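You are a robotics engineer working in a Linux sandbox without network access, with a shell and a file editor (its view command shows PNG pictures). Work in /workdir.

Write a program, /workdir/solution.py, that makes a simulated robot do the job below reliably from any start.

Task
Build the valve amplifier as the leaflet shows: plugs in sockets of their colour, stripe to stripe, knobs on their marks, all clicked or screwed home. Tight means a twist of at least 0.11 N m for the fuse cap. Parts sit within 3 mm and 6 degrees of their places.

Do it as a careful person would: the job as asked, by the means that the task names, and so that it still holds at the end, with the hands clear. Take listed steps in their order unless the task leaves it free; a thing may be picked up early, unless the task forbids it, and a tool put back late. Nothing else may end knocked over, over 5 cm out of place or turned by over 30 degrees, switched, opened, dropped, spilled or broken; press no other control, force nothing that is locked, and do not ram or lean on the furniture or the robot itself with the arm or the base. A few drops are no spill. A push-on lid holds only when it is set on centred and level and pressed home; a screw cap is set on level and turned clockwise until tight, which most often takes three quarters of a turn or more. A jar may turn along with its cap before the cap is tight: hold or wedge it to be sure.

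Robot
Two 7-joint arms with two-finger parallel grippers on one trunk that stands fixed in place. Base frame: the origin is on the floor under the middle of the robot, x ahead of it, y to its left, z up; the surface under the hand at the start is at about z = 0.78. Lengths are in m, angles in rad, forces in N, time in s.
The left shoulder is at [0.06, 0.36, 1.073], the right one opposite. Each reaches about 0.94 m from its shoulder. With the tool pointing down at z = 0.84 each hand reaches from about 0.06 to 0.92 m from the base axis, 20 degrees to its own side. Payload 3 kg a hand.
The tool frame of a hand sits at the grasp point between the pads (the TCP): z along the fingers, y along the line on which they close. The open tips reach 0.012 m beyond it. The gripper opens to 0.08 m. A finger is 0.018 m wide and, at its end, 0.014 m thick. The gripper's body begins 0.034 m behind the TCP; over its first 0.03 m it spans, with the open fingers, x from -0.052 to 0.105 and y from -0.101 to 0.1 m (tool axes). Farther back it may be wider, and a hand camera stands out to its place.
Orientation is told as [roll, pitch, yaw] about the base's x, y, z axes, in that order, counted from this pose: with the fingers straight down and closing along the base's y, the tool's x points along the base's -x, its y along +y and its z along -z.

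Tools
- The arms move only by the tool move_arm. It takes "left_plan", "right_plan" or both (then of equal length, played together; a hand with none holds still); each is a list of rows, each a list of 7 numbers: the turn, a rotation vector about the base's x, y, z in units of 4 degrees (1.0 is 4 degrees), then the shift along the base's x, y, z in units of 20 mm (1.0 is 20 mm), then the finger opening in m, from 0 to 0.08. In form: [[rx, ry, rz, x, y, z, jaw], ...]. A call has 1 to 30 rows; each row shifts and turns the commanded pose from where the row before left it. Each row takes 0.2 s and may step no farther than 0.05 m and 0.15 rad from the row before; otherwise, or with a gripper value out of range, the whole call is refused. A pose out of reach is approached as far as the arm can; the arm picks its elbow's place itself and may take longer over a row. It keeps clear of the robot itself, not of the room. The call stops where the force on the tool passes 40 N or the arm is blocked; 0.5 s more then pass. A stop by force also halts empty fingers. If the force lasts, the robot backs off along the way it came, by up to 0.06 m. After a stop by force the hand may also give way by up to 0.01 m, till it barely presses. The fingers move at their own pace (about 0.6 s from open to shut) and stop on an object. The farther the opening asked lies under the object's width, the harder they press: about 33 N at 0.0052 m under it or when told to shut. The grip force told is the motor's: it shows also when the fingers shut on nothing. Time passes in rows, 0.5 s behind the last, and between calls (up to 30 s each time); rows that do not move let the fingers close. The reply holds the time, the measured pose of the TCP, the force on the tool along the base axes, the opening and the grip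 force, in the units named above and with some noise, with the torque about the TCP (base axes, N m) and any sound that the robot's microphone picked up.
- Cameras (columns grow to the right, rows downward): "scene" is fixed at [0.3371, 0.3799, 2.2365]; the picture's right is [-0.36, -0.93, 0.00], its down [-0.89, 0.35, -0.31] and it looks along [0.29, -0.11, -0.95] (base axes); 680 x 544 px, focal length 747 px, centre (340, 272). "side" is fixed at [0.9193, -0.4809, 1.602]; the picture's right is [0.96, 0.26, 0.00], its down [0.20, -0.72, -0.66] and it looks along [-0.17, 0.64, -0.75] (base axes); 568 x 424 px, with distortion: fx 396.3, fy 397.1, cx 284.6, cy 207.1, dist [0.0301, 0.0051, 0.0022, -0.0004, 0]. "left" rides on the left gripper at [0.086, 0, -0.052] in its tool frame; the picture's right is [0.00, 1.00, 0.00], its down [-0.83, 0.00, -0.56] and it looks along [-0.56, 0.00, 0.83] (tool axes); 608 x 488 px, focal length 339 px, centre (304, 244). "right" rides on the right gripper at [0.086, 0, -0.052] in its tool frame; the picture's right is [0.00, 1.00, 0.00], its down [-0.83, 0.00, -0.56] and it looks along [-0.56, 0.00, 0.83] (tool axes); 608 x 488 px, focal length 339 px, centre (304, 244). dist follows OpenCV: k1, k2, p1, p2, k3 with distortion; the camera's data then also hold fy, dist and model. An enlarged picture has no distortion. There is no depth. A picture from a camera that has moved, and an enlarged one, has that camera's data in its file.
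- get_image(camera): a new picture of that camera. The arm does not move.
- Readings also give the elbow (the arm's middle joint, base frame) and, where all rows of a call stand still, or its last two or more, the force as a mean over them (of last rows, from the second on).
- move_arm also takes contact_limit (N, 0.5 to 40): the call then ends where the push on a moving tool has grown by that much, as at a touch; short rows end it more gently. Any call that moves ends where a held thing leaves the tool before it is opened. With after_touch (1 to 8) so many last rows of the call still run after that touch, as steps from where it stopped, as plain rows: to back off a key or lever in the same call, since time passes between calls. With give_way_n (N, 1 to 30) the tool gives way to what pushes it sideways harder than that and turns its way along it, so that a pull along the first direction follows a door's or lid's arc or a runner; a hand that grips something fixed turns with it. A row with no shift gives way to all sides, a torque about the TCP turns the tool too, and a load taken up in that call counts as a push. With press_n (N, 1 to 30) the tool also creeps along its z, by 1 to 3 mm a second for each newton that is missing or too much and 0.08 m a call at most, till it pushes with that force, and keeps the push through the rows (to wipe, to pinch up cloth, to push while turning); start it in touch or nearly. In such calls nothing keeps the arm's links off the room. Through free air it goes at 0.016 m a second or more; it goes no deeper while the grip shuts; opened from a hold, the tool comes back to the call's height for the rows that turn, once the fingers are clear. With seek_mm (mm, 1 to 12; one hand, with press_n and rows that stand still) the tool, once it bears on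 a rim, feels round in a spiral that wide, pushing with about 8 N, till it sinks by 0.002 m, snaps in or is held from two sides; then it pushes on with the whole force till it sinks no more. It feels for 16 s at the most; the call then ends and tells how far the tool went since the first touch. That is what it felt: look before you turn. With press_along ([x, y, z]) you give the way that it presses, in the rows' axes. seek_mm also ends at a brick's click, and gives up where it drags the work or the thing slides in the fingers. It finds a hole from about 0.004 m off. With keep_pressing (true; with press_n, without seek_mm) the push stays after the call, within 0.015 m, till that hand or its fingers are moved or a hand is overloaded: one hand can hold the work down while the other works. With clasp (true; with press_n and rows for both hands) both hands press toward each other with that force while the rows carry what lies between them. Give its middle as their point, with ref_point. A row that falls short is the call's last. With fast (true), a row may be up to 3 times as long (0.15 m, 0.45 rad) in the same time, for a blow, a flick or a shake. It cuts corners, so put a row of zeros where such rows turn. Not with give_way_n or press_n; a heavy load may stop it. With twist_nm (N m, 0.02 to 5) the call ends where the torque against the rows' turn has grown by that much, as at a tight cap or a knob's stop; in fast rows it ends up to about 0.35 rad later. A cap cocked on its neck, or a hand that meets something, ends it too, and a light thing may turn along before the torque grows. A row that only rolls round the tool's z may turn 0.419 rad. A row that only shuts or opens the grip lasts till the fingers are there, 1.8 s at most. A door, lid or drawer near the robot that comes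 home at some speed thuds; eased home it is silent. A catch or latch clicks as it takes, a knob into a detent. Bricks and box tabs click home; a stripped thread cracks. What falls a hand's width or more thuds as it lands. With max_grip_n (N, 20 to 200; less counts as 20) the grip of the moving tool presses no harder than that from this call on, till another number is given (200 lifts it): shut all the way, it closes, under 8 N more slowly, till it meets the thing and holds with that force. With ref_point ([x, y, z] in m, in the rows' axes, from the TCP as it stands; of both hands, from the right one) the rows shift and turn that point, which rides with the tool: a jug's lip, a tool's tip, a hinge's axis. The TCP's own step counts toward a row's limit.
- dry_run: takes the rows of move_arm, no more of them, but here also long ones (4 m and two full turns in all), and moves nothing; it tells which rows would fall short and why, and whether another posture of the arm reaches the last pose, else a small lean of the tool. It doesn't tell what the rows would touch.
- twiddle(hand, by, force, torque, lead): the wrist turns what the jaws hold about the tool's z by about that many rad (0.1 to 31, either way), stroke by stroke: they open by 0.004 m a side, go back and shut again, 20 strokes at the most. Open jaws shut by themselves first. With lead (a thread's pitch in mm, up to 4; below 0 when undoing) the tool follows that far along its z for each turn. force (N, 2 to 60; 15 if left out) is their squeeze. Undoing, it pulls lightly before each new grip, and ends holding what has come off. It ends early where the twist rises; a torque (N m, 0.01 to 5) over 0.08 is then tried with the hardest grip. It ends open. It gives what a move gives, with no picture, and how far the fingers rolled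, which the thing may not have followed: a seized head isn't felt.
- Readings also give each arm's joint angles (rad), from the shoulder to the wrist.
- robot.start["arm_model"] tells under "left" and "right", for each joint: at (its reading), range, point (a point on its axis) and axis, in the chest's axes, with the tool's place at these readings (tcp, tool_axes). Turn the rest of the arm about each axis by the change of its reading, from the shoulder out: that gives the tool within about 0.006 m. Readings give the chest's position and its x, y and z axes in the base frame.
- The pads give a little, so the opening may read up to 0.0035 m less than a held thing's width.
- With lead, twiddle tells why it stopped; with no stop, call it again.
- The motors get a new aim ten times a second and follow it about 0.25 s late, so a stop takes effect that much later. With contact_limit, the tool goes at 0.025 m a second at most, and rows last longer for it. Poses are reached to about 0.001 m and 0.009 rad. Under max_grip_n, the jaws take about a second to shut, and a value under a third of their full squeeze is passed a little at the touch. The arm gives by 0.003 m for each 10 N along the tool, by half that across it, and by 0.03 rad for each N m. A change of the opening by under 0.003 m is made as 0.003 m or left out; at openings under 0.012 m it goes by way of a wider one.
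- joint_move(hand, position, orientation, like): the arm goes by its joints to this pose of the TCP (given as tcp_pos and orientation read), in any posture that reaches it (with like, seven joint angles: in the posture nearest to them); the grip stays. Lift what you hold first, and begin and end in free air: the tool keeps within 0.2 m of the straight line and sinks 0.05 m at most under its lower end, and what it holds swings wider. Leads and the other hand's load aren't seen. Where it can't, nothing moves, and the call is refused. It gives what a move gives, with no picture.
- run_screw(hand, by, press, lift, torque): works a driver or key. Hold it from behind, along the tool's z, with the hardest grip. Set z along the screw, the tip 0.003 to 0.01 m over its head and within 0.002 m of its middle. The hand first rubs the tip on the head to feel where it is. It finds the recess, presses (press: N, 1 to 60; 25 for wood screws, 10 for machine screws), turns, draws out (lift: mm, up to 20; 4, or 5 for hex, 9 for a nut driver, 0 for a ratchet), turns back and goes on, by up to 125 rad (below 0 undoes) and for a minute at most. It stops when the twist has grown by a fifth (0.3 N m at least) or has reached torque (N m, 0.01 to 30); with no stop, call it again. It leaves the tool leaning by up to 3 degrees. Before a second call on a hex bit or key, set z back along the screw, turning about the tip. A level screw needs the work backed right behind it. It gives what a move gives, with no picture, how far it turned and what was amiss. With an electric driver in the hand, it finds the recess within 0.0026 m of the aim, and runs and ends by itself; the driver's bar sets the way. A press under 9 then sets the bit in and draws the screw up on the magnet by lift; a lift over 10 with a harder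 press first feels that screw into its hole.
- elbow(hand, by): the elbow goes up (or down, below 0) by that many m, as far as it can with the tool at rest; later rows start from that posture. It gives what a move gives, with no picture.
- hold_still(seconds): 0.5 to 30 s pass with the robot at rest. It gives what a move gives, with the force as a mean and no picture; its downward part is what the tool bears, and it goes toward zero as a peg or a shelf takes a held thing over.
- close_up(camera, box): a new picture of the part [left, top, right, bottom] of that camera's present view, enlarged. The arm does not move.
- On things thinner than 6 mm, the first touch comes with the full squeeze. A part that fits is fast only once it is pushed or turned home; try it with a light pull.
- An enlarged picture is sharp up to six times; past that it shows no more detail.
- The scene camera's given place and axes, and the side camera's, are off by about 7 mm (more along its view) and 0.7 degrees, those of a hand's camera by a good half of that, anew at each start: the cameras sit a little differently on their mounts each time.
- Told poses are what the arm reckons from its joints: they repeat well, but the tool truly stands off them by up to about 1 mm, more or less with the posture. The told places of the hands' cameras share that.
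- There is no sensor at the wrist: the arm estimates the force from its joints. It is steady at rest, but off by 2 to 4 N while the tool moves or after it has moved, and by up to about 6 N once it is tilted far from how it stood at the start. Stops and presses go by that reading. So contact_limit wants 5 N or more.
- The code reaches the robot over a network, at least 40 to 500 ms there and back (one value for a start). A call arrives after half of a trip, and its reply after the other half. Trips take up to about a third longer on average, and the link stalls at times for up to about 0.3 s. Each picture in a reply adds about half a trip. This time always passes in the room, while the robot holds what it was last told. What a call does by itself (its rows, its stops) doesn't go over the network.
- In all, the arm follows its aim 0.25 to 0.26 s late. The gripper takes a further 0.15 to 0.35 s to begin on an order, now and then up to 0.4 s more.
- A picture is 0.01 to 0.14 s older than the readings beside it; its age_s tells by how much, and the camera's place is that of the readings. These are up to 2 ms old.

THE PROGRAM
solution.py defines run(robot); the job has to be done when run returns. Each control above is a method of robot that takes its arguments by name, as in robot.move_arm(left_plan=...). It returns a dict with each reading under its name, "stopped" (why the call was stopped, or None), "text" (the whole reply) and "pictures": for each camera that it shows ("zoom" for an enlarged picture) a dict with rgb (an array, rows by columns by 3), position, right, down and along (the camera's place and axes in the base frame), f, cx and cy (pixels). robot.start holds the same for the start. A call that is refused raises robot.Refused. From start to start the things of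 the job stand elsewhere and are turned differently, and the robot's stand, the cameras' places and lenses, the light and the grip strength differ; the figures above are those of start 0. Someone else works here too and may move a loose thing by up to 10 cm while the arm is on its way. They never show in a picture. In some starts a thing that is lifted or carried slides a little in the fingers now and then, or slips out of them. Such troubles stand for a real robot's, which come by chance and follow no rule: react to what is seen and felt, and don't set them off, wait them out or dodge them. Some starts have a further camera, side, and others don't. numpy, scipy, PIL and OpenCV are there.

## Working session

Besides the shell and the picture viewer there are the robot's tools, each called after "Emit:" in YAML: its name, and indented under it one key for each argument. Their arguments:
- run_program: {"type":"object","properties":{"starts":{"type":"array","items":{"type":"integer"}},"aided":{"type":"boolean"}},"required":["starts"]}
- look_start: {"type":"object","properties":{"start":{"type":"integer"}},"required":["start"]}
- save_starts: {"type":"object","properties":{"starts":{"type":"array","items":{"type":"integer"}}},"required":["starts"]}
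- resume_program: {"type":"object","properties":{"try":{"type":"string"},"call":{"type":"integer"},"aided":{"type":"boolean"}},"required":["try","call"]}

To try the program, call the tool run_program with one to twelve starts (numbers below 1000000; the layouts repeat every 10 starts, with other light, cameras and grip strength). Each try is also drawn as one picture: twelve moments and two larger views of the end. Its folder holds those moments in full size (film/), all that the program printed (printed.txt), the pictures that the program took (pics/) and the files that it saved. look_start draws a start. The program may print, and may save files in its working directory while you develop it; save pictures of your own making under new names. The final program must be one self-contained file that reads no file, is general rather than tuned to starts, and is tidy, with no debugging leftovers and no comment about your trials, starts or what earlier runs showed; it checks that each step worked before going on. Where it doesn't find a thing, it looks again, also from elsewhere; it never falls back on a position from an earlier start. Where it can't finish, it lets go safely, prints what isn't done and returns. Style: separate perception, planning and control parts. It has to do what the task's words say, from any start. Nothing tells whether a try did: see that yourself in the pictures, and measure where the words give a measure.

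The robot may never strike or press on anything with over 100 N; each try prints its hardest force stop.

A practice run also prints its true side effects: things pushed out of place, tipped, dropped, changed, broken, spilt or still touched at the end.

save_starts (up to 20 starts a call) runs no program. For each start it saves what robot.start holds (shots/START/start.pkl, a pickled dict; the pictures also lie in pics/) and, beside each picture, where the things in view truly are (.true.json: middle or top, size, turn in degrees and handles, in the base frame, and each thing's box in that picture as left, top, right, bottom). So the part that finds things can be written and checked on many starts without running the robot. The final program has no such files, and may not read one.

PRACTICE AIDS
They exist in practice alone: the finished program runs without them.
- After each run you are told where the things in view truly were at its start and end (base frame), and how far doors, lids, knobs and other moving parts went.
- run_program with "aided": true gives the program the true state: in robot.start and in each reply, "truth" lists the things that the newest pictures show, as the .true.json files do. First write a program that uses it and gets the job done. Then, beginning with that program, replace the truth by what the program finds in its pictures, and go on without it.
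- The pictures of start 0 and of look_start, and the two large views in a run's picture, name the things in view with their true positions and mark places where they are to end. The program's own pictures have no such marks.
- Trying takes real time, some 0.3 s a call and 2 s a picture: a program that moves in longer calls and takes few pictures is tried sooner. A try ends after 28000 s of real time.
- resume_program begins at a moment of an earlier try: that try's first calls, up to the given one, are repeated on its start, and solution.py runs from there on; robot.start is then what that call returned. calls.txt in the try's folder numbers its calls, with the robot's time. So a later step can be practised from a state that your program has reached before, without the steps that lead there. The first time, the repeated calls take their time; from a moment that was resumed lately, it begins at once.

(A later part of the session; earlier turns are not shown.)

```bash
cd /workdir && cat src/24_fit.py; cat dev/lib.py dev/an.py dev/show.py dev/tf.py dev/tr.py dev/ed.py; ls runs | tail -30
```

```text
# ---- Fitting a part's outline to the edges in some views -----------------------------

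VIEW_ERROR = 0.5 * MM       # how far one view may be off against the others


@dataclass
class Edges:
    """Points of an outline and, across each, the offsets and strengths of the nearest edges."""
    points: np.ndarray
    normals: np.ndarray
    weights: np.ndarray
    offsets: np.ndarray
    strengths: np.ndarray

    @staticmethod
    def joined(several):
        return Edges(*(np.concatenate(column) for column in zip(*(vars(some).values() for some in several))))


def strongest(points, normals, weights, ticks, response, strength):
    before, at, after = response[:, :-2], response[:, 1:-1], response[:, 2:]
    strengths = (at > before) * (at >= after) * strength[:, 1:-1]
    offsets = ticks[1:-1] + (ticks[1] - ticks[0]) * peak_offset(before, at, after)
    best = np.argsort(-strengths, axis=1)[:, :4]
    return Edges(points, normals, weights, *(np.take_along_axis(a, best, axis=1) for a in (offsets, strengths)))


def find_edges(view, kind, pose, reach, space):
    """Sharp changes of tone near the part's edges."""
    eye, pixel = view.camera.p, view.pixel_size(pose.p)
    points, tangents = kind.shape.outline(pose.inverse().apply(eye), np.clip(kind.shape.radius / 5, 2 * MM, 4 * MM))
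    seen = view.shows(pose.apply(points), space)
    points, tangents = pose.apply(points[seen]), tangents[seen] @ pose.R.T
    rays = unit(points - eye)
    across = np.cross(rays, tangents)
    normals, step = unit(across), max(0.15 * MM, 0.6 * pixel)
    ticks = np.arange(-round(reach / step) - 4, round(reach / step) + 5) * step
    beside = np.linspace(-1, 1, 5)[:, None, None] * max(1 * MM, 1.8 * pixel) * np.cross(normals, rays)
    profiles = view.sample(view.tones, (points + beside)[:, :, None] + ticks[:, None] * normals[:, None]).mean(axis=0)
    contrast = np.linalg.norm(ndimage.gaussian_filter1d(profiles, 1.2, axis=1, order=1), axis=2)
    noise = 0.006 + 0.75 * (np.quantile(contrast, 0.3) if contrast.size else 0)
    strength = np.maximum(contrast - noise, 0) / (contrast + noise)
    return strongest(points, normals, np.linalg.norm(across, axis=1), ticks, contrast, strength)


def looks_of(kind, pose):
    """A lying shield mirrors the ceiling all along; one that stands shows only its upper rim."""
    if kind is SHIELD and pose.lean > 30 * DEG:
        return [("metal", SHIELD_FOOT if pose.lean > 150 * DEG else kind.shape)]
    return kind.looks


def unhidden(view, kind, pose, solid, points, space):
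    """Which points of one of a part's coloured solids the view shows."""
    seen, back = view.shows(points, space), pose.inverse()
    for other in [other for _, other in looks_of(kind, pose)] + [CAN_TOP] * (kind is CAPACITOR):
        if other is not solid:
            seen &= exposed(other, back.apply(points), back.apply(view.camera.p))
    return seen


def silhouette(view, solid, pose):
    """Points round a convex solid as the view shows it, and the directions that lead out of it."""
    corners = pose.apply(solid.hull)
    corners = corners[cv2.convexHull(view.project(corners).astype(np.float32), returnPoints=False)[:, 0]]
    sides = np.roll(corners, -1, axis=0) - corners
    across = np.cross(unit(corners - view.camera.p), sides)
    marks = np.concatenate([[0], np.cumsum(np.linalg.norm(across, axis=1))])
    places = np.interp(inner_ticks(0, marks[-1], 4 * MM), marks, np.arange(len(marks)))
    side = places.astype(int)
    points = corners[side] + (places - side)[:, None] * sides[side]
    return points, unit(across[side]) * np.sign(dot(across[side], points - corners.mean(axis=0)))[:, None]


def find_borders(view, kind, pose, reach, space):
    """Where the colours of the part's materials end, near their silhouettes."""
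    ticks, found = np.arange(-reach - 6 * MM, reach + 6 * MM, 1 * MM), []
    for material, solid in looks_of(kind, pose):
        points, normals = silhouette(view, solid, pose)
        seen = unhidden(view, kind, pose, solid, points, space)
        points, normals = points[seen], normals[seen]
        profiles = view.sample(view.likeness(material), points[:, None] + ticks[:, None] * normals[:, None]) / 255
        drop = np.maximum(-6 * ndimage.gaussian_filter1d(profiles, 2.4, axis=1, order=1), 0)
        found.append(strongest(points, normals, np.ones(len(points)), ticks, drop, drop))
    return Edges.joined(found)


def snap_to_edges(slopes, edges, starts, pull, widths):
    """Moves each start to where the outline lies on the most edges, and returns the best one.

    The unknowns are in units of their expected errors and drawn toward pull; slopes tells how
    far each one moves each point across the outline. Also returns each point's support.
    """
    slopes, offsets, strengths, x = (a.astype(np.float32) for a in (slopes, edges.offsets, edges.strengths, starts))
    for width in widths:
        kernel = strengths * np.exp(-0.5 * np.minimum(((offsets - (x @ slopes.T)[..., None]) / width) ** 2, 30))
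        support, targets = kernel.max(axis=2), offsets[np.arange(len(offsets)), kernel.argmax(axis=2)]
        weighted = slopes.T * (0.5 * support * edges.weights / width ** 2)[:, None]
        x = np.linalg.solve(weighted @ slopes + np.eye(len(pull)), weighted @ targets[..., None] + pull[:, None])[..., 0]
        x = x.astype(np.float32)
    best = np.argmax(support @ edges.weights - ((x - pull) ** 2).sum(axis=1))
    return x[best].astype(float), support[best]


def fit_outline(kind, pose, views, spread, space=None):
    """The pose near this one at which the part fits the views best, and the share of its outline found.

    The columns of spread are the expected errors, each a shift and a turn about the part's middle.
    """
    random, count = np.random.default_rng(0), spread.shape[1]
    doubt = max(np.linalg.norm(spread[:3], axis=0).max(), 0.7 * kind.size * np.linalg.norm(spread[3:], axis=0).max())
    fine = max(0.25 * MM, 0.55 * np.median([view.pixel_size(pose.p) for view in views]))
    stages = [(find_borders, 3 * doubt, 2 * MM, 30), (find_borders, 8 * MM, 1.5 * MM, 8)] if doubt > 4.5 * MM else []
    stages += [(find_edges, np.clip(2.5 * doubt, 3 * MM, 7 * MM), fine, 50), (find_edges, 2.5 * MM, fine, 10),
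               (find_edges, 2 * MM, fine, 1)]
    moved, score = np.zeros(count), 0.0
    for find, reach, width, tries in stages:
        found = [find(view, kind, pose, reach, space) for view in views]
        edges, middle = Edges.joined(found), pose.apply(kind.middle)
        if len(edges.points) < 12:
            return pose, 0.0
        slopes = np.hstack([edges.normals, np.cross(edges.points - middle, edges.normals)]) @ spread
        slips = block_diag(*[some.normals @ view.camera.R[:, :2] for some, view in zip(found, views)])
        pull = np.concatenate([-moved, np.zeros(slips.shape[1])])
        starts = random.normal(size=(tries, len(pull))) * np.linspace(0, 0.5 * reach / doubt, tries)[:, None]
        widths = np.geomspace(max(reach / 5, 2 * width), width, 5).repeat(2)
        x, support = snap_to_edges(np.hstack([slopes, VIEW_ERROR * slips]), edges, starts, pull, widths.tolist())
        change = spread @ x[:count]
        pose, moved = pose.turned(change[3:], middle).shifted(change[:3]), moved + x[:count]
        score = support @ edges.weights / (edges.weights.sum() + 5)
    return pose, score


def colour_merit(likenesses, strictness):
    """From pairs of the likeness inside and round a part, one pair for each of its materials."""
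    contrasts = [np.maximum(inside * (inside - strictness * around), 0.04 * inside) for inside, around in likenesses]
    return np.prod(contrasts, axis=0) ** (1 / len(contrasts))


@cache
def core_points(solid):
    """Points well inside a solid; a hollow one is too thin to keep off its skin."""
    points = np.random.default_rng(0).uniform(solid.hull.min(axis=0), solid.hull.max(axis=0), (1500, 3))
    return points[solid.holds(points, 0 if solid.hollow else -1.5 * MM)][:80]


def colour_score(kind, pose, views, space=None):
    """From 0 to 1, how well the colours in and round the part's silhouettes suit it.

    Shadows look black and the deck looks like glass, so these count for less round a part.
    """
    likenesses = []
    for material, solid in looks_of(kind, pose):
        inside, around = [], []
        for view in views:
            points, normals = silhouette(view, solid, pose)
            for values, some in ((inside, pose.apply(core_points(solid))), (around, points + 4 * MM * normals)):
                values.extend(view.sample(view.likeness(material), some)[unhidden(view, kind, pose, solid, some, space)])
        if len(inside) > 8:
            inside, around = (np.sum(values) / 255 / (len(values) + 5) for values in (inside, around))
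            likenesses.append((inside, around * (0.4 if material in ("black", "glass") else 1)))
        elif len(views) > 1:
            return 0.0
    return colour_merit(likenesses, 1.5) if likenesses else 0.0


def spigot_score(pose, views, space):
    """How blue it is where a capacitor's spigot would stick out."""
    points = np.array([(x, y, -6) for x in (-2, 0, 2) for y in (-2, 0, 2)]) * MM
    values = []
    for view in views:
        seen = exposed(CAN, points, pose.inverse().apply(view.camera.p)) & view.shows(pose.apply(points), space)
        values.extend(view.sample(view.likeness("blue"), pose.apply(points))[seen] / 255)
    return np.sum(values) / (len(values) + 3)


def end_for_end(pose, solid):
    return pose @ Pose((solid.bottom + solid.top) * UP, rot_y(np.pi))


def lookalikes(kind, pose, rough):
    """The pose and others in which the part looks much the same."""
    if kind is COVER:
        return [pose @ Pose(R=rot_z(turn * DEG)) for turn in ((0, 45, 90, 135) if rough else (0, 90))]
    if kind is CAPACITOR and pose.lean > 30 * DEG:
        return [pose, end_for_end(pose, CAN)]
    return [pose]


def fit_part(kind, pose, views, spread, space=None):
    pose, outline = fit_outline(kind, pose, views, spread, space)
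    if kind is CAPACITOR:
        outline *= 0.9 + 0.25 * spigot_score(pose, views, space)
    colour = colour_score(kind, pose, views, space)
    if kind is COVER:       # its flat faces may mirror a light, and nothing else has its shape
        colour = max(colour, outline - 0.3)
    return Part(kind, pose, np.sqrt(outline * colour))


def fit_likeliest(kind, pose, views, spread, space, rough=False):
    fits = [fit_part(kind, option, views, spread, space) for option in lookalikes(kind, pose, rough)]
    return max(fits, key=lambda part: part.score)


def freedom(level, vertical, lean, turn):
    return np.diag([level, level, vertical, lean, lean, turn])


def registered(kind, pose, view, space):
    """The pose, shifted across the line of sight to where this one view has the part."""
    return fit_outline(kind, pose, [view], np.vstack([view.camera.R[:, :2], np.zeros((3, 2))]) * MM, space)[0]


def rim_relief(pose, view, space):
    """How much the tone varies across the rim at a shield's top. Its true top is ridged, its foot is flat."""
    radii, outward = np.arange(16.5, 19.1, 0.125) * MM, heading(np.arange(360) * DEG)
    points = registered(SHIELD, pose, view, space).apply(outward[:, None] * radii[:, None] + SHIELD.shape.top * UP)
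    tones = ndimage.uniform_filter1d(view.sample(view.tones[..., 0], points), 9, axis=0, mode="wrap")
    ranges = np.ptp(np.lib.stride_tricks.sliding_window_view(tones, 10, axis=1), axis=2).min(axis=1)
    return np.median([0, *ranges[view.shows(points[:, len(radii) // 2], space)]])


def face_blueness(pose, view, space):
    """How blue the face at a capacitor's top is. Its true top is bare metal."""
    points = pose.apply(np.concatenate([r * MM * heading(np.arange(20) * 18 * DEG) for r in (3, 7, 11)]) + CAN.top * UP)
    colours = view.sample(cv2.blur(view.rgb, (5, 5)), points[view.shows(points, space)]) / view.white
    return np.median([0.1, *shade(colours)[:, 2]])


def top_likeness(kind, pose, view, space):
    """Toward 2 if what the pose takes for the top of a shield or capacitor looks like it, toward -2 if like the foot."""
    if kind is SHIELD:
        return np.clip((rim_relief(pose, view, space) - 0.032) / 0.015, -1, 2)
    return np.clip((0.1 - face_blueness(pose, view, space)) / 0.25, -2, 2)


def read_mark(kind, pose, view, space=None):
    """How far a stripe or pointer is turned from where the pose has it, and how clearly it shows."""
    pose = registered(kind, pose, view, space)
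    turns = np.arange(-180, 180) * DEG
    z, r = np.linspace(*kind.mark.ends, 9).T[:, :, None]
    brightness = kind.mark.contrast * np.log((cv2.blur(view.rgb, (3, 3)) / view.white).min(axis=2) + 10).astype(np.float32)

    def strip(offset):
        outward = heading(turns + kind.mark.bearing + offset / r)
        points = pose.apply(r[..., None] * outward + z[..., None] * UP)
        seen = view.shows(points[4], space)
        if kind.plug:
            seen &= outward[4] @ unit(pose.inverse().apply(view.camera.p) * [1, 1, 0]) > 0.35
        return np.where(seen, view.sample(brightness, points), np.nan)

    middle = np.mean([strip(offset) for offset in np.linspace(-0.4, 0.4, 5) * kind.mark.width], axis=0)
    beside = np.maximum(*[strip(side * (kind.mark.width / 2 + 1.5 * MM)) for side in (-1, 1)])
    response = np.nan_to_num(np.sort(middle - beside, axis=0)[3])
    peak = np.argmax(response)
    near = np.arange(-12, 13)
    weights = np.maximum(response[(peak + near) % 360] - response[peak] / 2, 0) + 1e-9
    turn = turns[peak] + np.average(near, weights=weights) * DEG
    if kind.mark is POINTER:
        turn += pointer_skew(pose @ Pose(R=rot_z(turn)), view, brightness)
    return turn, response[peak]


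def pointer_skew(pose, view, darkness):
    """The angle of a pointer's edges to the x axis of the pose. It does not depend on where the knob's middle is."""
    step = 0.05 * MM
    along, across = np.arange(4 * MM, 9.6 * MM, 4 * step), np.arange(-2.5 * MM, 2.5 * MM, step)
    points = grid(across, along, POINTER.ends[:1, 0])[:, [1, 0, 2]]
    patch = view.sample(darkness, pose.apply(points)).reshape(len(along), -1)
    slopes = ndimage.gaussian_filter1d(np.exp(-patch), 2.5, axis=1, order=1)
    near, far = np.triu_indices(len(along), len(along) // 2)
    skews = []
    for side in (-1, 1):
        weights = np.maximum(side * slopes - 0.5 * np.max(side * slopes, axis=1, keepdims=True), 1e-9)
        edge = weights @ across / weights.sum(axis=1)
        skews.extend((edge[far] - edge[near]) / (along[far] - along[near]))
    return np.arctan(np.median(skews))


import glob,sys,pickle,time,os
sys.path.insert(0,'/workdir/dev')
for _f in sorted(glob.glob('/workdir/src/*.py')):
    exec(compile(open(_f).read(),_f,'exec'))
from mont import mont
np.set_printoptions(precision=4,suppress=True,linewidth=200)
def mkview(d):
    if 'png' in d: d=dict(d,rgb=cv2.imdecode(d['png'],1))
    v=View(d,d.get("white",np.ones(3)),tool=d.get('tool') and Pose(*d['tool']),opening=d.get('opening')); return v
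def dataset(k):
    d=pickle.load(open(glob.glob(f'/workdir/runs/00[89]_start{k}/data.pkl')[0],'rb'))
    return [mkview(v) for v in d['survey']],Pose(*d['chassis'][0]),d['truth']
STARTS=[0,1,2,3,4,5,6,7,8,9,10,14,17]
KINDS={k.name:k for k in LEAFLET}
def tri(obs):
    A=np.zeros((3,3));b=np.zeros(3)
    for v,uv in obs:
        r=unit(v.rays(uv));M=np.eye(3)-np.outer(r,r);A+=M;b+=M@v.camera.p
    return np.linalg.solve(A,b)
def gam(rgb,g=0.5): return (255*(rgb/255.)**g).astype(np.uint8)[...,::-1].copy()
def draw(v,items,g=.6,crop=None,size=300):
    im=gam(v.rgb,g); off=np.zeros(2); k=1
    if crop is not None:
        c=v.project(crop[0]); r=crop[1]/v.pixel_size(crop[0]); k=size/2/r; off=c-r
        im=cv2.warpAffine(im,np.array([[k,0,-k*off[0]],[0,k,-k*off[1]]]),(size,size),flags=cv2.INTER_CUBIC)
    for kind,pose,*col in items:
        p,_=kind.shape.outline(pose.inverse().apply(v.camera.p),2*MM)
        p=pose.apply(p); sh=v.shows(p)
        for q in ((v.project(p)-off)*k)[sh]: cv2.circle(im,(int(q[0]*16),int(q[1]*16)),14,col[0] if col else (255,0,255),-1,cv2.LINE_AA,4)
    return im
def label(im,t): cv2.putText(im,t,(3,14),0,.45,(0,0,0),3); cv2.putText(im,t,(3,14),0,.45,(0,255,255),1); return im
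def stream(f):
    with open(f,'rb') as h:
        while True:
            try: yield pickle.load(h)
            except (EOFError,pickle.UnpicklingError): return
def mkpart(t): return t and Part((KINDS|{RING.name:RING})[t[0]],Pose(t[1],t[2]),*t[3:])
def terr(q,truth):
    T=[t for t in truth or [] if t['name']==q.kind.name and np.linalg.norm(q.middle-t['centre'])<.025]
    if not T: return ''
    t=min(T,key=lambda t:np.linalg.norm(q.middle-t['centre']))
    return 'ERR %s lean %.0f/%d%s'%(((q.middle-t['centre'])/MM).round(1),q.pose.lean/DEG,t['tilt'],' yaw %.1f'%(wrap(q.kind.symmetry*(q.pose.yaw-(t['yaw']+90)*DEG))/q.kind.symmetry/DEG) if q.kind.symmetry and q.standing else '')
def rspace(r,q):
    return Space(Pose(*r['chassis']),[p for p in map(mkpart,r['bench']) if not(p.kind is q.kind and np.linalg.norm(p.middle-q.middle)<.012)])
import sys,re,glob
# anomalies in logs
def nums(s): return [float(x) for x in re.findall(r'-?\d+\.?\d*',s)]
ctx=int(sys.argv[2]) if len(sys.argv)>2 else 1
lvl=int(sys.argv[3]) if len(sys.argv)>3 else 1
for f in sorted(glob.glob(f'/workdir/runs/{sys.argv[1]}/log.txt')):
    L=[re.sub(r' +',' ',l.rstrip()).replace('[ ','[') for l in open(f)]; show=set()
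    print('#####',f.split('/')[-2],L[-1][:40],'moves',sum(' taken ' in l for l in L))
    for i,l in enumerate(L):
        if '>>>' in l or 'REFUSED' in l or 'Error' in l:
            show|=set(range(i-(ctx if 'built' not in l and 'Not done' not in l else 0),i+1))
        elif ' ! ' in l and 'heard: snap' not in l and 'twiddle' not in l: show.add(i)
        elif lvl:
            if 'SEATED' in l and ' False' in l or 'missing [\'' in l or 'push False' in l: show.add(i)
            m=re.search(r'ERR \[(.*?)\] lean (\d+)/(\d+)( yaw (\S+))?',l)
            if m and 'REJECT' not in l:
                e=nums(m[1]); yaw=abs(float(m[5] or 0))*(' M ' in l or 'SEATED' in l)
                if (max(map(abs,e))>3.2 or abs(int(m[2])-int(m[3]))>3 or yaw>2.6) and (lvl>1 or 'SEATED' in l): show.add(i)
    for i in sorted(show):
        if i>=0: print(re.sub(r'^ ?\d+ \d+ ','',L[i])[:170])
from lib import *
# show.py run n n n ... : draw recorded views with prior (cyan) and fit (magenta)
run=sys.argv[1]; want=[int(x) for x in sys.argv[2:]]; ims=[]
for r in stream(f'/workdir/runs/{run}/rec.pkl'):
    if r['n'] in want:
        ps=[mkpart(t) for t in r['parts']]
        for d in r['views']:
            v=mkview(d)
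            items=[(q.kind,q.pose,(255,255,0) if i==0 and r['what']!='survey' else (255,0,255)) for i,q in enumerate(ps) if q and (r['what']!='survey' or q.score>.33)]
            ims.append(label(draw(v,items,g=float(os.environ.get('G',.5))),'#%d %s %s'%(r['n'],r['what'],' '.join('%.2f'%q.score for q in ps[:2] if q))))
            if os.environ.get('RAW'): ims.append(gam(v.rgb,float(os.environ.get('G',.5))))
    if r['n']>=max(want): break
cols=int(os.environ.get('C',min(len(ims),4 if len(ims)>6 else 3))); w=min(608,1600//cols); ims=[cv2.resize(i,(w,w*488//608),interpolation=cv2.INTER_AREA) for i in ims]
ims+=[0*ims[0]]*(-len(ims)%cols)
cv2.imwrite('/tmp/m.png',np.vstack([np.hstack(ims[i:i+cols]) for i in range(0,len(ims),cols)]))
from lib import *
run=sys.argv[1]; a,b=(int(x) for x in sys.argv[2:4]); p0=None
for i,(n,k,o) in enumerate(stream(f'/workdir/runs/{run}/trace.pkl')):
    hand=k.get('hand') or ('left' if 'left_plan' in k else 'right' if 'right_plan' in k else None)
    if a<=i<=b and hand:
        P=Pose(o[hand+'_tcp_pos'],Rotation.from_euler('xyz',o[hand+'_orientation']).as_matrix()); p0=p0 or [P]
        if p0[0] is P: print(hand,P.p,o[hand+'_orientation'])
        rows=np.array(k.get(hand+'_plan',[[0]*7]))
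        print(i,n[:4],'cmd',(rows[:,3:6].sum(0)*20).round(1),'pos',((P.p-p0[0].p)/MM).round(1),(rotation_vector(P.R@p0[0].R.T)/DEG).round(1),'F',o[hand+'_ft_force'],'M',o[hand+'_moment'],o[hand+'_width'],*[l for l in o['text'].splitlines() if 'heard' in l])
from lib import *
run,hand=sys.argv[1:3]; a,b=(int(x) for x in sys.argv[3:5]) if len(sys.argv)>3 else (0,10**6)
for i,(n,k,o) in enumerate(stream(f'/workdir/runs/{run}/trace.pkl')):
    if a<=i<=b and (hand+'_plan' in k or k.get('hand')==hand or n=='start'):
        print(i,n[:5],len(k.get(hand+'_plan',[])),np.round(o[hand+'_tcp_pos'],3),np.round(o[hand+'_orientation'],2),np.round(o[hand+'_joint angles'],2),'%.2f'%o[hand+'_elbow'][2],*[l[55:170] for l in o['text'].splitlines() if 'reach' in l])
def sub(f,a,b,n=1):
    f='/workdir/src/'+f if '/' not in f else f
    s=open(f).read(); assert a in s,(f,a); open(f,'w').write(s.replace(a,b) if n==0 else s.replace(a,b,n))
def between(f,a,b,new):
    f='/workdir/src/'+f if '/' not in f else f
    s=open(f).read(); i=s.index(a); j=s.index(b,i) if b else len(s); open(f,'w').write(s[:i]+new+s[j:])
010_start9
011_start9
012_start9
013_start9
014_start0
014_start1
014_start6
015_start0
016_start0
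017_start0
018_start0
018_start1
018_start6
018_start9
019_start20
019_start21
019_start22
019_start23
019_start24
019_start25
019_start26
019_start27
019_start28
019_start29
020_start22
020_start23
020_start24
020_start25
020_start27
020_start28
```

```bash
cd /workdir/dev && for s in 22 25; do echo "## $s"; awk '/== step valve shield/{f=1} f{print} /== step control knob/{exit}' ../runs/020_start$s/log.txt | sed -E 's/ +/ /g; s/\[ /[/g' | cut -d' ' -f3- | cut -c1-190; done | head -150
```

```text
## 22
c627 == step valve shield [] MB 667
c627 plan 28s control knob [0.657 -0.162 0.798] right -> 0 tilt 45/45 cost 2.2 grip [-6. 0. 20.]
c633 examine #96 2 OK from s0.61 control knob [0.657 -0.162 0.797] s0.82 M 1.00 ERR [0.1 -0.3 0.3] lean 0/0 yaw -0.0
c633 plan 23s control knob [0.675 -0.117 0.798] right -> 0 tilt 44/45 cost 2.3 grip [-6. 0. 20.]
c637 examine #97 2 OK from s0.63 control knob [0.675 -0.118 0.797] s0.72 M 1.00 ERR [0.1 -0.5 0.3] lean 0/0 yaw 0.1
c637 plan 21s control knob [0.675 -0.118 0.797] right -> 0 tilt 45/45 cost 2.3 grip [-6. 0. 20.]
c640 confirm #98 True d0.4/-0.0 s0.71 M control knob ERR [0.1 -0.5 0.3] lean 0/0 yaw 0.1
c643 lower False [0.5 -0.4 0.1] [-0. -0.1 -0.4] [-2.6 -1.7 -0.5] 0.042
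c644 taken 0.0211 0.024 37.3
c647 held #99 s0.55/0.00 d [-0.7 -0. 0.3] [0.2 0.9 17.5] M ERR [1. 0. 0.4] lean 1/1 yaw 0.3 prior ERR [1.6 0.1 0.1] lean 0/1 yaw -17.2
c651 lower True [-2.3 6.2 15.7] [4.6 -1.1 1.5] [-2.5 -1.6 1.5] 0.0213
c653 held #100 s0.58/0.00 d [-0.3 0. 0.4] [0.2 0.3 0.1] M ERR [0.4 -0. 0.6] lean 5/5 yaw 0.5 prior ERR [0.6 -0. 0.2] lean 5/5 yaw 0.4
c657 lower True [-1.1 8.3 10.7] [7.5 -1.6 2.6] [-0.5 -0.3 0.9] 0.0211
c659 held #101 s0.64/0.00 d [-0.2 -0. 0.5] [0. -0.2 0.3] M ERR [0.1 -0.7 1.3] lean 8/8 yaw -0.4 prior ERR [0.2 -0.7 0.8] lean 7/8 yaw -0.7
c663 lower True [-2.5 9.9 9.8] [9.1 -1.7 2.7] [-1. -0.4 -0.6] 0.0211
c665 held #102 s0.66/0.00 d [0.1 -0.1 0.6] [-0. -0.2 0.3] M ERR [0.4 -0.4 0.9] lean 9/9 yaw -0.2 prior ERR [0.4 -0.3 0.2] lean 9/9 yaw -0.5
c669 lower True [-3.4 10.5 3.2] [10.1 -2. 3.3] [-1.8 -0.9 0.7] 0.0211
c677 push True h4.6 [-0.5 0.5 2.1]
c687 SEATED #103 False d0.3/0.0 s0.01 M control knob 
c692 examine #104 2 REJECT from s0.72 control knob [0.654 0.136 0.847] s0.02 
c692 >>> Setback: the control knob does not sit right.
c726 search #105 16 25 3s
c733 examine #106 3 REJECT from s0.24 control knob [0.952 -0.382 0.789] s0.06 
c733 surveyed: missing [] rings 9
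c733 plan 13s control knob [0.657 -0.162 0.798] left -> 1 tilt 10/10 cost 1.4 grip [-1. 1. 20.]
c738 examine #107 2 OK from s0.58 control knob [0.657 -0.162 0.797] s0.82 M 1.00 ERR [-0.2 -0.1 0.3] lean 0/0 yaw 0.0
c738 plan 8s control knob [0.657 -0.162 0.797] right -> 1 tilt 25/25 cost 1.4 grip [-2. 2. 19.]
c742 confirm #108 True d0.4/0.0 s0.73 M control knob ERR [-0.2 -0.1 0.3] lean 0/0 yaw 0.0
c745 lower False [-0.2 0. 0.1] [0. 0. -0.] [-0.8 -0.5 0.3] 0.0417
c746 taken 0.0225 0.024 37.3
c748 held #109 s0.64/0.00 d [0. -0.2 -0.6] [-0.2 -0.3 -0.3] M ERR [-0.4 -0.2 -0.3] lean 0/0 yaw -0.4 prior ERR [-0.4 -0.1 0.3] lean 0/0 yaw -0.1
c751 lower True [0.4 -0. 0.3] [-0.1 -0. 0. ] [-1.7 0.1 1.2] 0.0225
c754 ! move_arm heard: snap 
c754 push True h-1.3 [-3.5 -3.8 23.4]
c758 SEATED #110 True d0.6/0.1 s0.64 M control knob ERR [-0.1 -0. 0.3] lean 0/0 yaw 0.0
c758 plan 3s control knob [0.588 -0.044 0.798] left -> 2 tilt 9/10 cost 1.3 grip [-1. -1. 20.]
c763 examine #111 2 OK from s0.66 control knob [0.588 -0.044 0.797] s0.81 M 1.00 
c763 plan 4s control knob [0.588 -0.044 0.797] left -> mat tilt 0/0 cost 1.9 grip [0. 0. 17.]
c765 confirm #112 True d0.2/0.2 s0.75 M control knob 
c768 lower False [0.4 -0.3 -0.3] [0.1 0.1 0. ] [-1.5 0.6 -0.7] 0.042
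c769 taken 0.0223 0.024 36.9
c771 held #113 s0.78/0.00 d [-0. -0.1 0.7] [0.2 -0.2 -0.6] M prior 
c773 lower True [0.4 0.5 0.1] [-0. 0.2 0. ] [-0.9 1.5 2.4] 0.0223
c776 plan 4s control knob [0.589 -0.145 0.797] left -> 2 tilt 10/10 cost 1.3 grip [-1. -1. 20.]
c781 examine #114 2 OK from s0.00 control knob [0.589 -0.144 0.797] s0.80 M 1.00 
c781 plan 4s control knob [0.589 -0.144 0.797] left -> 2 tilt 10/10 cost 1.3 grip [-1. -1. 20.]
c783 confirm #115 True d0.2/0.0 s0.77 M control knob 
c786 lower False [0.4 -0. -0.6] [0.1 0.1 -0.2] [-1.1 0.5 -1.3] 0.042
c787 taken 0.0217 0.024 37.3
c789 held #116 s0.67/0.71 d [-0.5 -0.4 1. ] [-0. 0. -0.] M prior 
c790 lower True [0.7 -0. 25.9] [-0.1 0.2 -0.1] [-2.2 0.2 -1. ] 0.0215
c792 held #117 s0.41/0.68 d [-1.2 -0.6 0.7] [-5.9 9.8 0. ] M prior 
c794 lower True [-0. -0.3 24.7] [0.1 -0.2 0.1] [-1.9 -1.4 -1.3] 0.0213
c796 held #118 s0.60/0.00 d [-0.2 -0.1 0. ] [-0.7 1. 0. ] M prior 
c797 lower True [-0.7 0.5 24.9] [-0.5 0.4 0.1] [-2.4 0.2 -0.6] 0.0213
c799 held #119 s0.62/0.00 d [0. 0.1 0. ] [-0.5 0.6 0. ] M prior 
c800 lower True [0.5 -0.8 24.6] [0. -0.1 0.2] [0.8 0.9 -1.9] 0.0213
c802 held #120 s0.55/0.00 d [-0.2 -0.1 -0.1] [-0.4 0.4 0. ] M prior 
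c804 lower True [-0.1 -0.4 18.4] [0.1 0.4 0.1] [-1.9 -1.8 -0.8] 0.0213
c806 held #121 s0.60/0.00 d [-0. 0. -0.1] [-0.2 0.1 0. ] M prior 
c809 lower True [1.1 -0.8 18.4] [0.1 -0. 0.2] [-2.3 0.8 0.5] 0.0213
c811 held #122 s0.62/0.00 d [-0.2 -0.2 0.3] [-0.3 0.3 0. ] M prior 
c813 lower True [1.1 -1.5 18.6] [-0.3 0.3 0.2] [-2.6 -1.1 -0.5] 0.0213
c817 held #123 s0.75/0.00 d [-0.7 -0.1 0.1] [-0.1 0.6 0. ] M prior 
c819 lower True [-0.3 0.5 0.8] [0. -0.2 -0. ] [-1.3 -0.5 0.1] 0.0213
c822 >>> Setback: the control knob does not go in.
c859 search #124 16 22 2s
c859 surveyed: missing [] rings 9
c859 plan 4s control knob [0.59 -0.144 0.797] left -> 2 tilt 10/10 cost 1.4 grip [-1. -1. 20.]
c863 examine #125 2 OK from s0.63 control knob [0.59 -0.144 0.797] s0.81 M 1.00 
c863 plan 4s control knob [0.59 -0.144 0.797] left -> 2 tilt 10/10 cost 1.5 grip [-1. -1. 22.]
c865 confirm #126 True d0.2/-0.1 s0.76 M control knob 
c868 lower False [0.5 -0.3 -0.2] [0.1 -0. 0.1] [0.1 -0.8 -1.3] 0.042
c869 taken 0.0196 0.024 37.2
c871 held #127 s0.73/0.75 d [-0.5 -0.2 0.7] [-0. 0.3 -0. ] M prior 
c873 lower True [-0.1 -0.7 18.6] [0.1 -0.2 0.3] [-2.2 0.9 0.9] 0.0196
c875 held #128 s0.71/0.71 d [-0.5 -0.3 -0.1] [-0.2 0.5 -0. ] M prior 
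c877 lower True [-0.3 -0.8 18.7] [-0.1 0. -0.2] [-0.5 -1.3 -0.8] 0.0196
c879 held #129 s0.74/0.75 d [-0.3 -0.1 0.1] [-0.1 0.3 -0. ] M prior 
c881 lower True [-1. -1.1 18.5] [-0.1 0. 0.2] [-1.4 -0.9 -0.9] 0.0196
c883 held #130 s0.70/0.70 d [-0.1 0.1 0.1] [-0.1 0.3 -0. ] M prior 
c885 lower True [-0.6 0.2 18.9] [-0.1 -0.1 0.3] [-1. -0.5 1.1] 0.0196
c887 held #131 s0.72/0.72 d [-0.1 -0.1 -0.1] [-0.1 0.3 -0. ] M prior 
c890 lower True [-0.4 -0.8 18.9] [-0.1 -0.2 0.2] [-0.8 0.5 1.1] 0.0196
c892 held #132 s0.72/0.71 d [-0.1 -0.1 0. ] [-0. 0.1 -0. ] M prior 
c894 lower True [-0.3 -1.6 18.7] [-0.1 -0.1 0.2] [-1.2 -0.6 0.2] 0.0196
c896 held #133 s0.70/0.69 d [0. 0. 0.1] [-0.3 0.6 -0. ] M prior 
c898 lower True [0.5 -1.3 19. ] [-0.2 -0. 0.2] [-2. 1.1 0.1] 0.0196
c902 held #134 s0.78/0.78 d [0.4 0.1 -0.2] [0.2 -0.8 0. ] M prior 
c904 lower True [-0.2 0.1 0.5] [-0.1 -0.2 -0. ] [-2.9 -0.6 1.4] 0.0196
c907 >>> Setback: the control knob does not go in.
c943 search #135 16 20 2s
c943 surveyed: missing [] rings 9
c943 plan 8s control knob [0.591 -0.144 0.798] left -> 2 tilt 10/10 cost 1.3 grip [-1. -1. 20.]
c947 examine #136 2 OK from s0.65 control knob [0.591 -0.144 0.797] s0.74 M 1.00 
c947 plan 6s control knob [0.591 -0.144 0.797] left -> 2 tilt 25/25 cost 1.6 grip [-2. -2. 19.]
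c949 confirm #137 True d0.1/-0.0 s0.72 M control knob 
c952 lower False [0.4 0. 0.3] [-0.1 -0.1 -0.1] [-2.3 -0.8 -1.4] 0.0417
c953 taken 0.0225 0.024 37.0
c955 held #138 s0.56/0.00 d [-0.4 -0.3 0.4] [-0. 0. 0.] M prior 
c957 lower True [-0.3 0. 17.8] [-0. -0.1 0. ] [-1. -0.6 -2.2] 0.0225
c959 held #139 s0.51/0.00 d [0.2 0.1 1.3] [-0.7 0.7 -0. ] M prior 
c961 lower True [0.5 0.7 17.6] [0.2 0. -0.2] [-1.7 -1.1 -2.3] 0.0217
c963 held #140 s0.28/0.00 d [0.1 0.1 0.4] [0.3 -0.2 -0. ] M prior 
c966 lower True [1.6 0.9 9. ] [-0.2 -0.3 -0.1] [-1.2 0.1 0.5] 0.0215
c968 held #141 s0.25/0.00 d [0. 0. 0.8] [0.1 -0.2 0. ] M prior 
c971 lower True [0.8 1.8 11.7] [-0.1 0.1 -0. ] [2.4 -0.3 1.2] 0.0215
c973 held #142 s0.25/0.00 d [0.1 0. 0.5] [0.4 -0.5 0. ] M prior 
c976 lower True [1. 1.3 11.9] [-0.3 -0.3 0. ] [-1.5 -1.9 -1.2] 0.0213
c978 held #143 s0.29/0.00 d [0.1 0. 0.4] [0.3 -0.4 -0. ] M prior 
c981 lower True [0.4 0.4 10.3] [0.1 0.1 -0.1] [-0.5 -0.9 -1.3] 0.0213
c983 held #144 s0.33/0.00 d [0.1 0.1 0.6] [0.5 -0.6 -0. ] M prior 
c987 lower True [1.1 0.2 13.8] [-0. -0.1 -0.1] [1.6 -0.7 -0.6] 0.0213
c990 held #145 s0.29/0.00 d [0. -0. 0.5] [0.1 -0.2 -0. ] M prior 
c992 lower True [-0.2 -0.3 9. ] [0.1 -0.1 0.2] [-0.6 0.8 0.8] 0.0213
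c995 >>> Setback: the control knob does not go in.
c1031 search #146 16 23 3s
c1031 surveyed: missing [] rings 9
c1031 == step control knob [2] MB 667
## 25
c864 == step valve shield [] MB 1010
c864 plan 22s control knob [0.783 -0.283 0.797] right -> 0 tilt 44/45 cost 2.7 grip [-6. 0. 20.]
c868 examine #119 2 OK from s0.68 control knob [0.784 -0.283 0.797] s0.77 M 1.00 ERR [0.7 0.7 0.1] lean 0/0 yaw 0.2
c868 plan 23s control knob [0.774 -0.419 0.797] right -> 0 tilt 44/45 cost 2.7 grip [-6. 0. 20.]
c872 examine #120 2 OK from s0.66 control knob [0.775 -0.419 0.797] s0.80 M 1.00 
c872 plan 17s control knob [0.775 -0.419 0.797] right -> 0 tilt 45/45 cost 2.7 grip [-6. 0. 20.]
c874 confirm #121 True d0.2/-0.0 s0.68 M control knob 
c877 lower False [0.2 0.3 -0.5] [0. 0. 0.1] [-0.1 -0.5 -2.2] 0.042
c878 taken 0.0195 0.024 29.9
c880 held #122 s0.15/0.00 d [0.5 0. -0.1] [0.1 0. 9.7] M prior 
c884 lower True [-0.7 0.5 7.3] [0.3 -0.1 0.5] [-0.1 -0.3 0.6] 0.0195
c886 held #123 s0.13/0.00 d [-0.9 0.2 0.2] [0.1 0.1 0. ] M prior 
c889 lower True [-0.5 0.3 7.1] [0.1 0. 0.4] [-0.2 -0.4 -0.1] 0.0195
c891 held #124 s0.14/0.00 d [-0. 0. 0.1] [-0. -0.2 0. ] M prior 
c894 lower True [-1.2 -0.1 7.1] [0.6 -0.1 0.5] [-1. -0.8 -0.9] 0.0195
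c896 held #125 s0.09/0.00 d [-0.7 0.1 0.1] [0.1 0.3 0. ] M prior 
c899 lower True [0.1 0.4 7.1] [0.3 -0.4 0.1] [1.2 -0.3 -1.3] 0.0195
c901 held #126 s0.13/0.00 d [-0.2 0.1 0. ] [-0. -0.1 0. ] M prior 
c905 lower True [-0.5 0.6 7.1] [0.9 -0.1 0.3] [0. 0.7 1.5] 0.0195
c907 held #127 s0.14/0.00 d [-0.1 0. 0.1] [-0. -0.1 -0. ] M prior 
c911 lower True [-1. 0.1 6.8] [0.5 -0.2 0.6] [0.6 0.1 -0.1] 0.0195
c913 held #128 s0.17/0.00 d [-0.5 0.1 -0.1] [0. 0.2 0. ] M prior 
c916 lower True [-0.7 0.7 6.6] [0.2 -0.6 0.1] [1.4 0.5 -0.4] 0.0195
c919 held #129 s0.09/0.00 d [0. -0. 0.] [-0. 0. 0.] M prior 
c921 lower True [-0. -0.4 0.5] [-0. -0.3 0.3] [0. 0.7 -3.2] 0.0195
c924 >>> Setback: the control knob does not go in.
c957 search #130 16 27 3s
c957 surveyed: missing [] rings 9
c957 plan 23s control knob [0.774 -0.428 0.797] right -> 0 tilt 45/45 cost 2.8 grip [-6. 0. 20.]
```

```bash
cd /workdir/dev && C=4 python show.py 020_start22 98 99 102 103 116 117 127 139 && cp /tmp/m.png /tmp/m1.png; python tf.py 020_start22 644 687 | cut -c1-190
```

```text
right [ 0.6745 -0.1234  0.8075] [0.0, 0.786, -1.642]
644 move cmd [0. 0. 0.] pos [0. 0. 0.] [0. 0. 0.] F [-2.7, -2.2, -0.3] M [0.28, -0.08, -0.19] 0.0211
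645 move cmd [-96.1 112.3  71.3] pos [-95.7 112.8  71.7] [-16.  -72.7 161.2] F [-1.4, -0.4, -0.4] M [0.05, -0.22, -0.07] 0.0211
646 move cmd [ 74.9 151.5  17.9] pos [-20.5 263.8  89.9] [  0.1   0.  -86.2] F [-0.9, 0.1, -0.8] M [0.08, -0.26, 0.13] 0.0213
648 move cmd [ 0.7  1.7 23.7] pos [-20.2 265.6 113.6] [   0.3   -1.2 -103.5] F [-1.9, 0.1, -0.2] M [0.11, -0.23, -0.05] 0.0213
649 move cmd [ -0.2  -0.1 -48.6] pos [-21.2 268.   70.7] [   2.1    0.3 -102.7] F [-3.3, -0.5, 8.6] M [0.95, -0.05, 0.15] 0.0213
650 move cmd [ 0.4 -0.7 -7.4] pos [-21.6 269.1  67.8] [   3.2    1.5 -102.5] F [-6.3, -1.3, 15.5] M [1.67, -0.46, 0.49] 0.0213
651 move cmd [  0.4  -0.  -23. ] pos [-22.8 271.7  62.4] [   4.8    2.4 -101.9] F [-2.5, -1.6, 1.5] M [0.22, -0.11, 0.17] 0.0213
652 move cmd [ 0.   0.  50.9] pos [-22.  270.5 113.6] [   4.5    2.4 -102. ] F [-0.2, -0.9, -0.3] M [0.09, -0.12, -0.05] 0.0213
654 move cmd [ 0.   0.7 -0.1] pos [-21.7 271.9 113.4] [   5.     2.2 -102. ] F [-0.2, -1.3, -0.1] M [0.1, -0.06, 0.01] 0.0213
655 move cmd [  0.7  -0.8 -49.1] pos [-20.9 270.   64.6] [   4.6    2.4 -101.9] F [-0.9, 0.9, 0.2] M [-0.05, -0.14, 0.02] 0.0213
656 move cmd [-0.1  0.  -7.2] pos [-20.8 271.7  61.6] [   5.7    3.4 -101.6] F [-3.3, 0.0, 6.3] M [0.7, -0.27, 0.26] 0.0213
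657 move cmd [ -0.1   0.  -23.5] pos [-21.5 273.7  56.9] [   7.4    4.3 -100.8] F [-0.5, -0.3, 0.9] M [0.16, -0.13, 0.11] 0.0211
658 move cmd [ 0.   0.  56.9] pos [-21.3 273.3 113.7] [   7.2    4.2 -101.1] F [-0.8, 0.3, 0.6] M [-0.02, -0.25, -0.11] 0.0211
660 move cmd [-0.4  0.7 -0.5] pos [-21.6 273.7 113.5] [   7.4    4.8 -101.1] F [-0.9, 0.5, 0.1] M [-0.04, -0.23, -0.13] 0.0211
661 move cmd [  2.7  -0.8 -49.7] pos [-19.8 273.6  63.8] [   7.5    4.6 -101. ] F [-1.8, 0.1, 0.2] M [0.09, -0.17, 0.0] 0.0211
662 move cmd [ 0.1 -0.  -7. ] pos [-20.7 273.5  57.8] [   7.4    5.  -101.2] F [-3.7, -1.9, 2.8] M [0.53, -0.38, 0.31] 0.0211
663 move cmd [  0.    0.  -23.5] pos [-20.7 275.3  55.5] [   8.5    5.7 -101. ] F [-1.0, -0.4, -0.6] M [0.16, -0.3, 0.08] 0.0211
664 move cmd [ 0.   0.  58.3] pos [-20.  274.4 113.6] [   8.5    5.7 -101. ] F [-1.5, 0.4, 0.2] M [0.06, -0.14, -0.04] 0.0211
666 move cmd [-2.8  0.8 -0.6] pos [-22.7 276.2 111.9] [   8.8    6.2 -100.9] F [-1.4, -0.3, 0.6] M [0.02, -0.12, 0.07] 0.0213
667 move cmd [ -0.9   0.4 -49.5] pos [-24.3 276.2  63. ] [   8.5    5.7 -100.9] F [-0.4, -0.4, 0.4] M [0.07, -0.08, 0.14] 0.0213
668 move cmd [ 0.   0.  -7.3] pos [-24.1 275.9  56.8] [   8.5    5.7 -100.9] F [-0.2, 0.1, 0.6] M [0.0, -0.03, 0.03] 0.0213
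669 move cmd [  0.    0.  -23.6] pos [-25.2 277.1  48.2] [   9.3    6.6 -100.6] F [-1.8, -0.9, 0.7] M [0.29, -0.34, 0.21] 0.0211
670 move cmd [-0.3 -0.1 -8. ] pos [-25.1 277.4  47.4] [   9.6    6.6 -100.7] F [-5.5, -3.3, 13.4] M [0.74, -0.54, 0.45] 0.0211
671 move cmd [-0.8 -0.5 -5. ] pos [-25.9 278.7  46.3] [   9.3    6.  -100.7] F [-9.3, -3.5, 20.1] M [0.12, -0.49, 0.38] 0.0213
672 move cmd [-1.  -0.5 -3. ] pos [-26.  279.2  45.9] [   9.4    5.9 -100.7] F [-1.0, 5.2, 20.8] M [0.05, -0.45, 0.15] 0.0213
673 move cmd [-0.1  0.8 -2.8] pos [-25.8 279.3  45.7] [   9.4    5.7 -100.7] F [-2.5, 2.5, 27.1] M [0.02, -0.25, -0.04] 0.0215
674 move cmd [-0.4  0.4 -2.5] pos [-25.8 279.6  45.3] [   9.6    5.6 -100.8] F [0.6, 3.8, 27.0] M [-0.13, -0.54, 0.29] 0.0215
675 move cmd [ 0.1  0.6 -2.5] pos [-25.8 279.9  45.1] [   9.6    5.4 -100.7] F [-2.5, 0.2, 34.6] M [-0.28, -0.34, -0.05] 0.0215
676 move cmd [-2.2 13.5 20.6] pos [-27.5 288.5  48.4] [ 17.9  12.2 -97. ] F [-0.8, -2.6, 7.8] M [-0.06, -0.36, -0.08] 0.0215
677 move cmd [0.  0.  3.5] pos [-28.5 290.3  48.6] [ 17.9  12.6 -96.8] F [-0.5, 0.5, 2.1] M [0.12, -0.32, -0.03] 0.0215
678 move cmd [-2.7 10.4  0. ] pos [-30.4 298.7  51.2] [ 26.2  19.  -92.3] F [-0.9, -3.1, 5.5] M [0.02, -0.58, 0.06] 0.0215
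679 move cmd [0. 0. 0.] pos [-30.7 299.4  53.7] [ 26.2  19.  -92.4] F [-1.2, 1.5, 3.9] M [0.16, -0.38, 0.01] 0.0298
680 move cmd [0. 0. 0.] pos [-31.1 298.2  52.5] [ 26.2  19.  -92.4] F [-1.6, -0.2, 2.8] M [0.15, -0.26, 0.03] 0.0256
681 move cmd [0. 0. 0.] pos [-30.9 299.1  53.2] [ 26.1  18.9 -92.5] F [-1.5, 0.9, 4.0] M [0.05, -0.15, -0.02] 0.0283
682 move cmd [0. 0. 0.] pos [-30.7 298.5  52.5] [ 26.1  18.9 -92.5] F [-0.9, 0.8, 3.1] M [0.08, -0.24, 0.06] 0.025
683 move cmd [0. 0. 0.] pos [-31.  299.2  53.1] [ 26.2  18.8 -92.4] F [-0.3, 2.0, 3.9] M [0.08, -0.28, 0.14] 0.0285
684 move cmd [0. 0. 0.] pos [-31.  298.5  52.3] [ 26.2  18.8 -92.4] F [-1.3, 1.1, 4.1] M [0.0, -0.2, 0.11] 0.0252
685 move cmd [0. 0. 0.] pos [-30.8 299.3  53.1] [ 26.1  18.8 -92.5] F [-1.8, 1.4, 5.6] M [-0.01, -0.16, 0.07] 0.0288
686 move cmd [ 0.   0.  57.9] pos [-31.6 300.2 105.2] [ 26.   19.7 -92.7] F [-0.7, 0.2, -0.7] M [0.12, -0.34, -0.01] 0.0293
```

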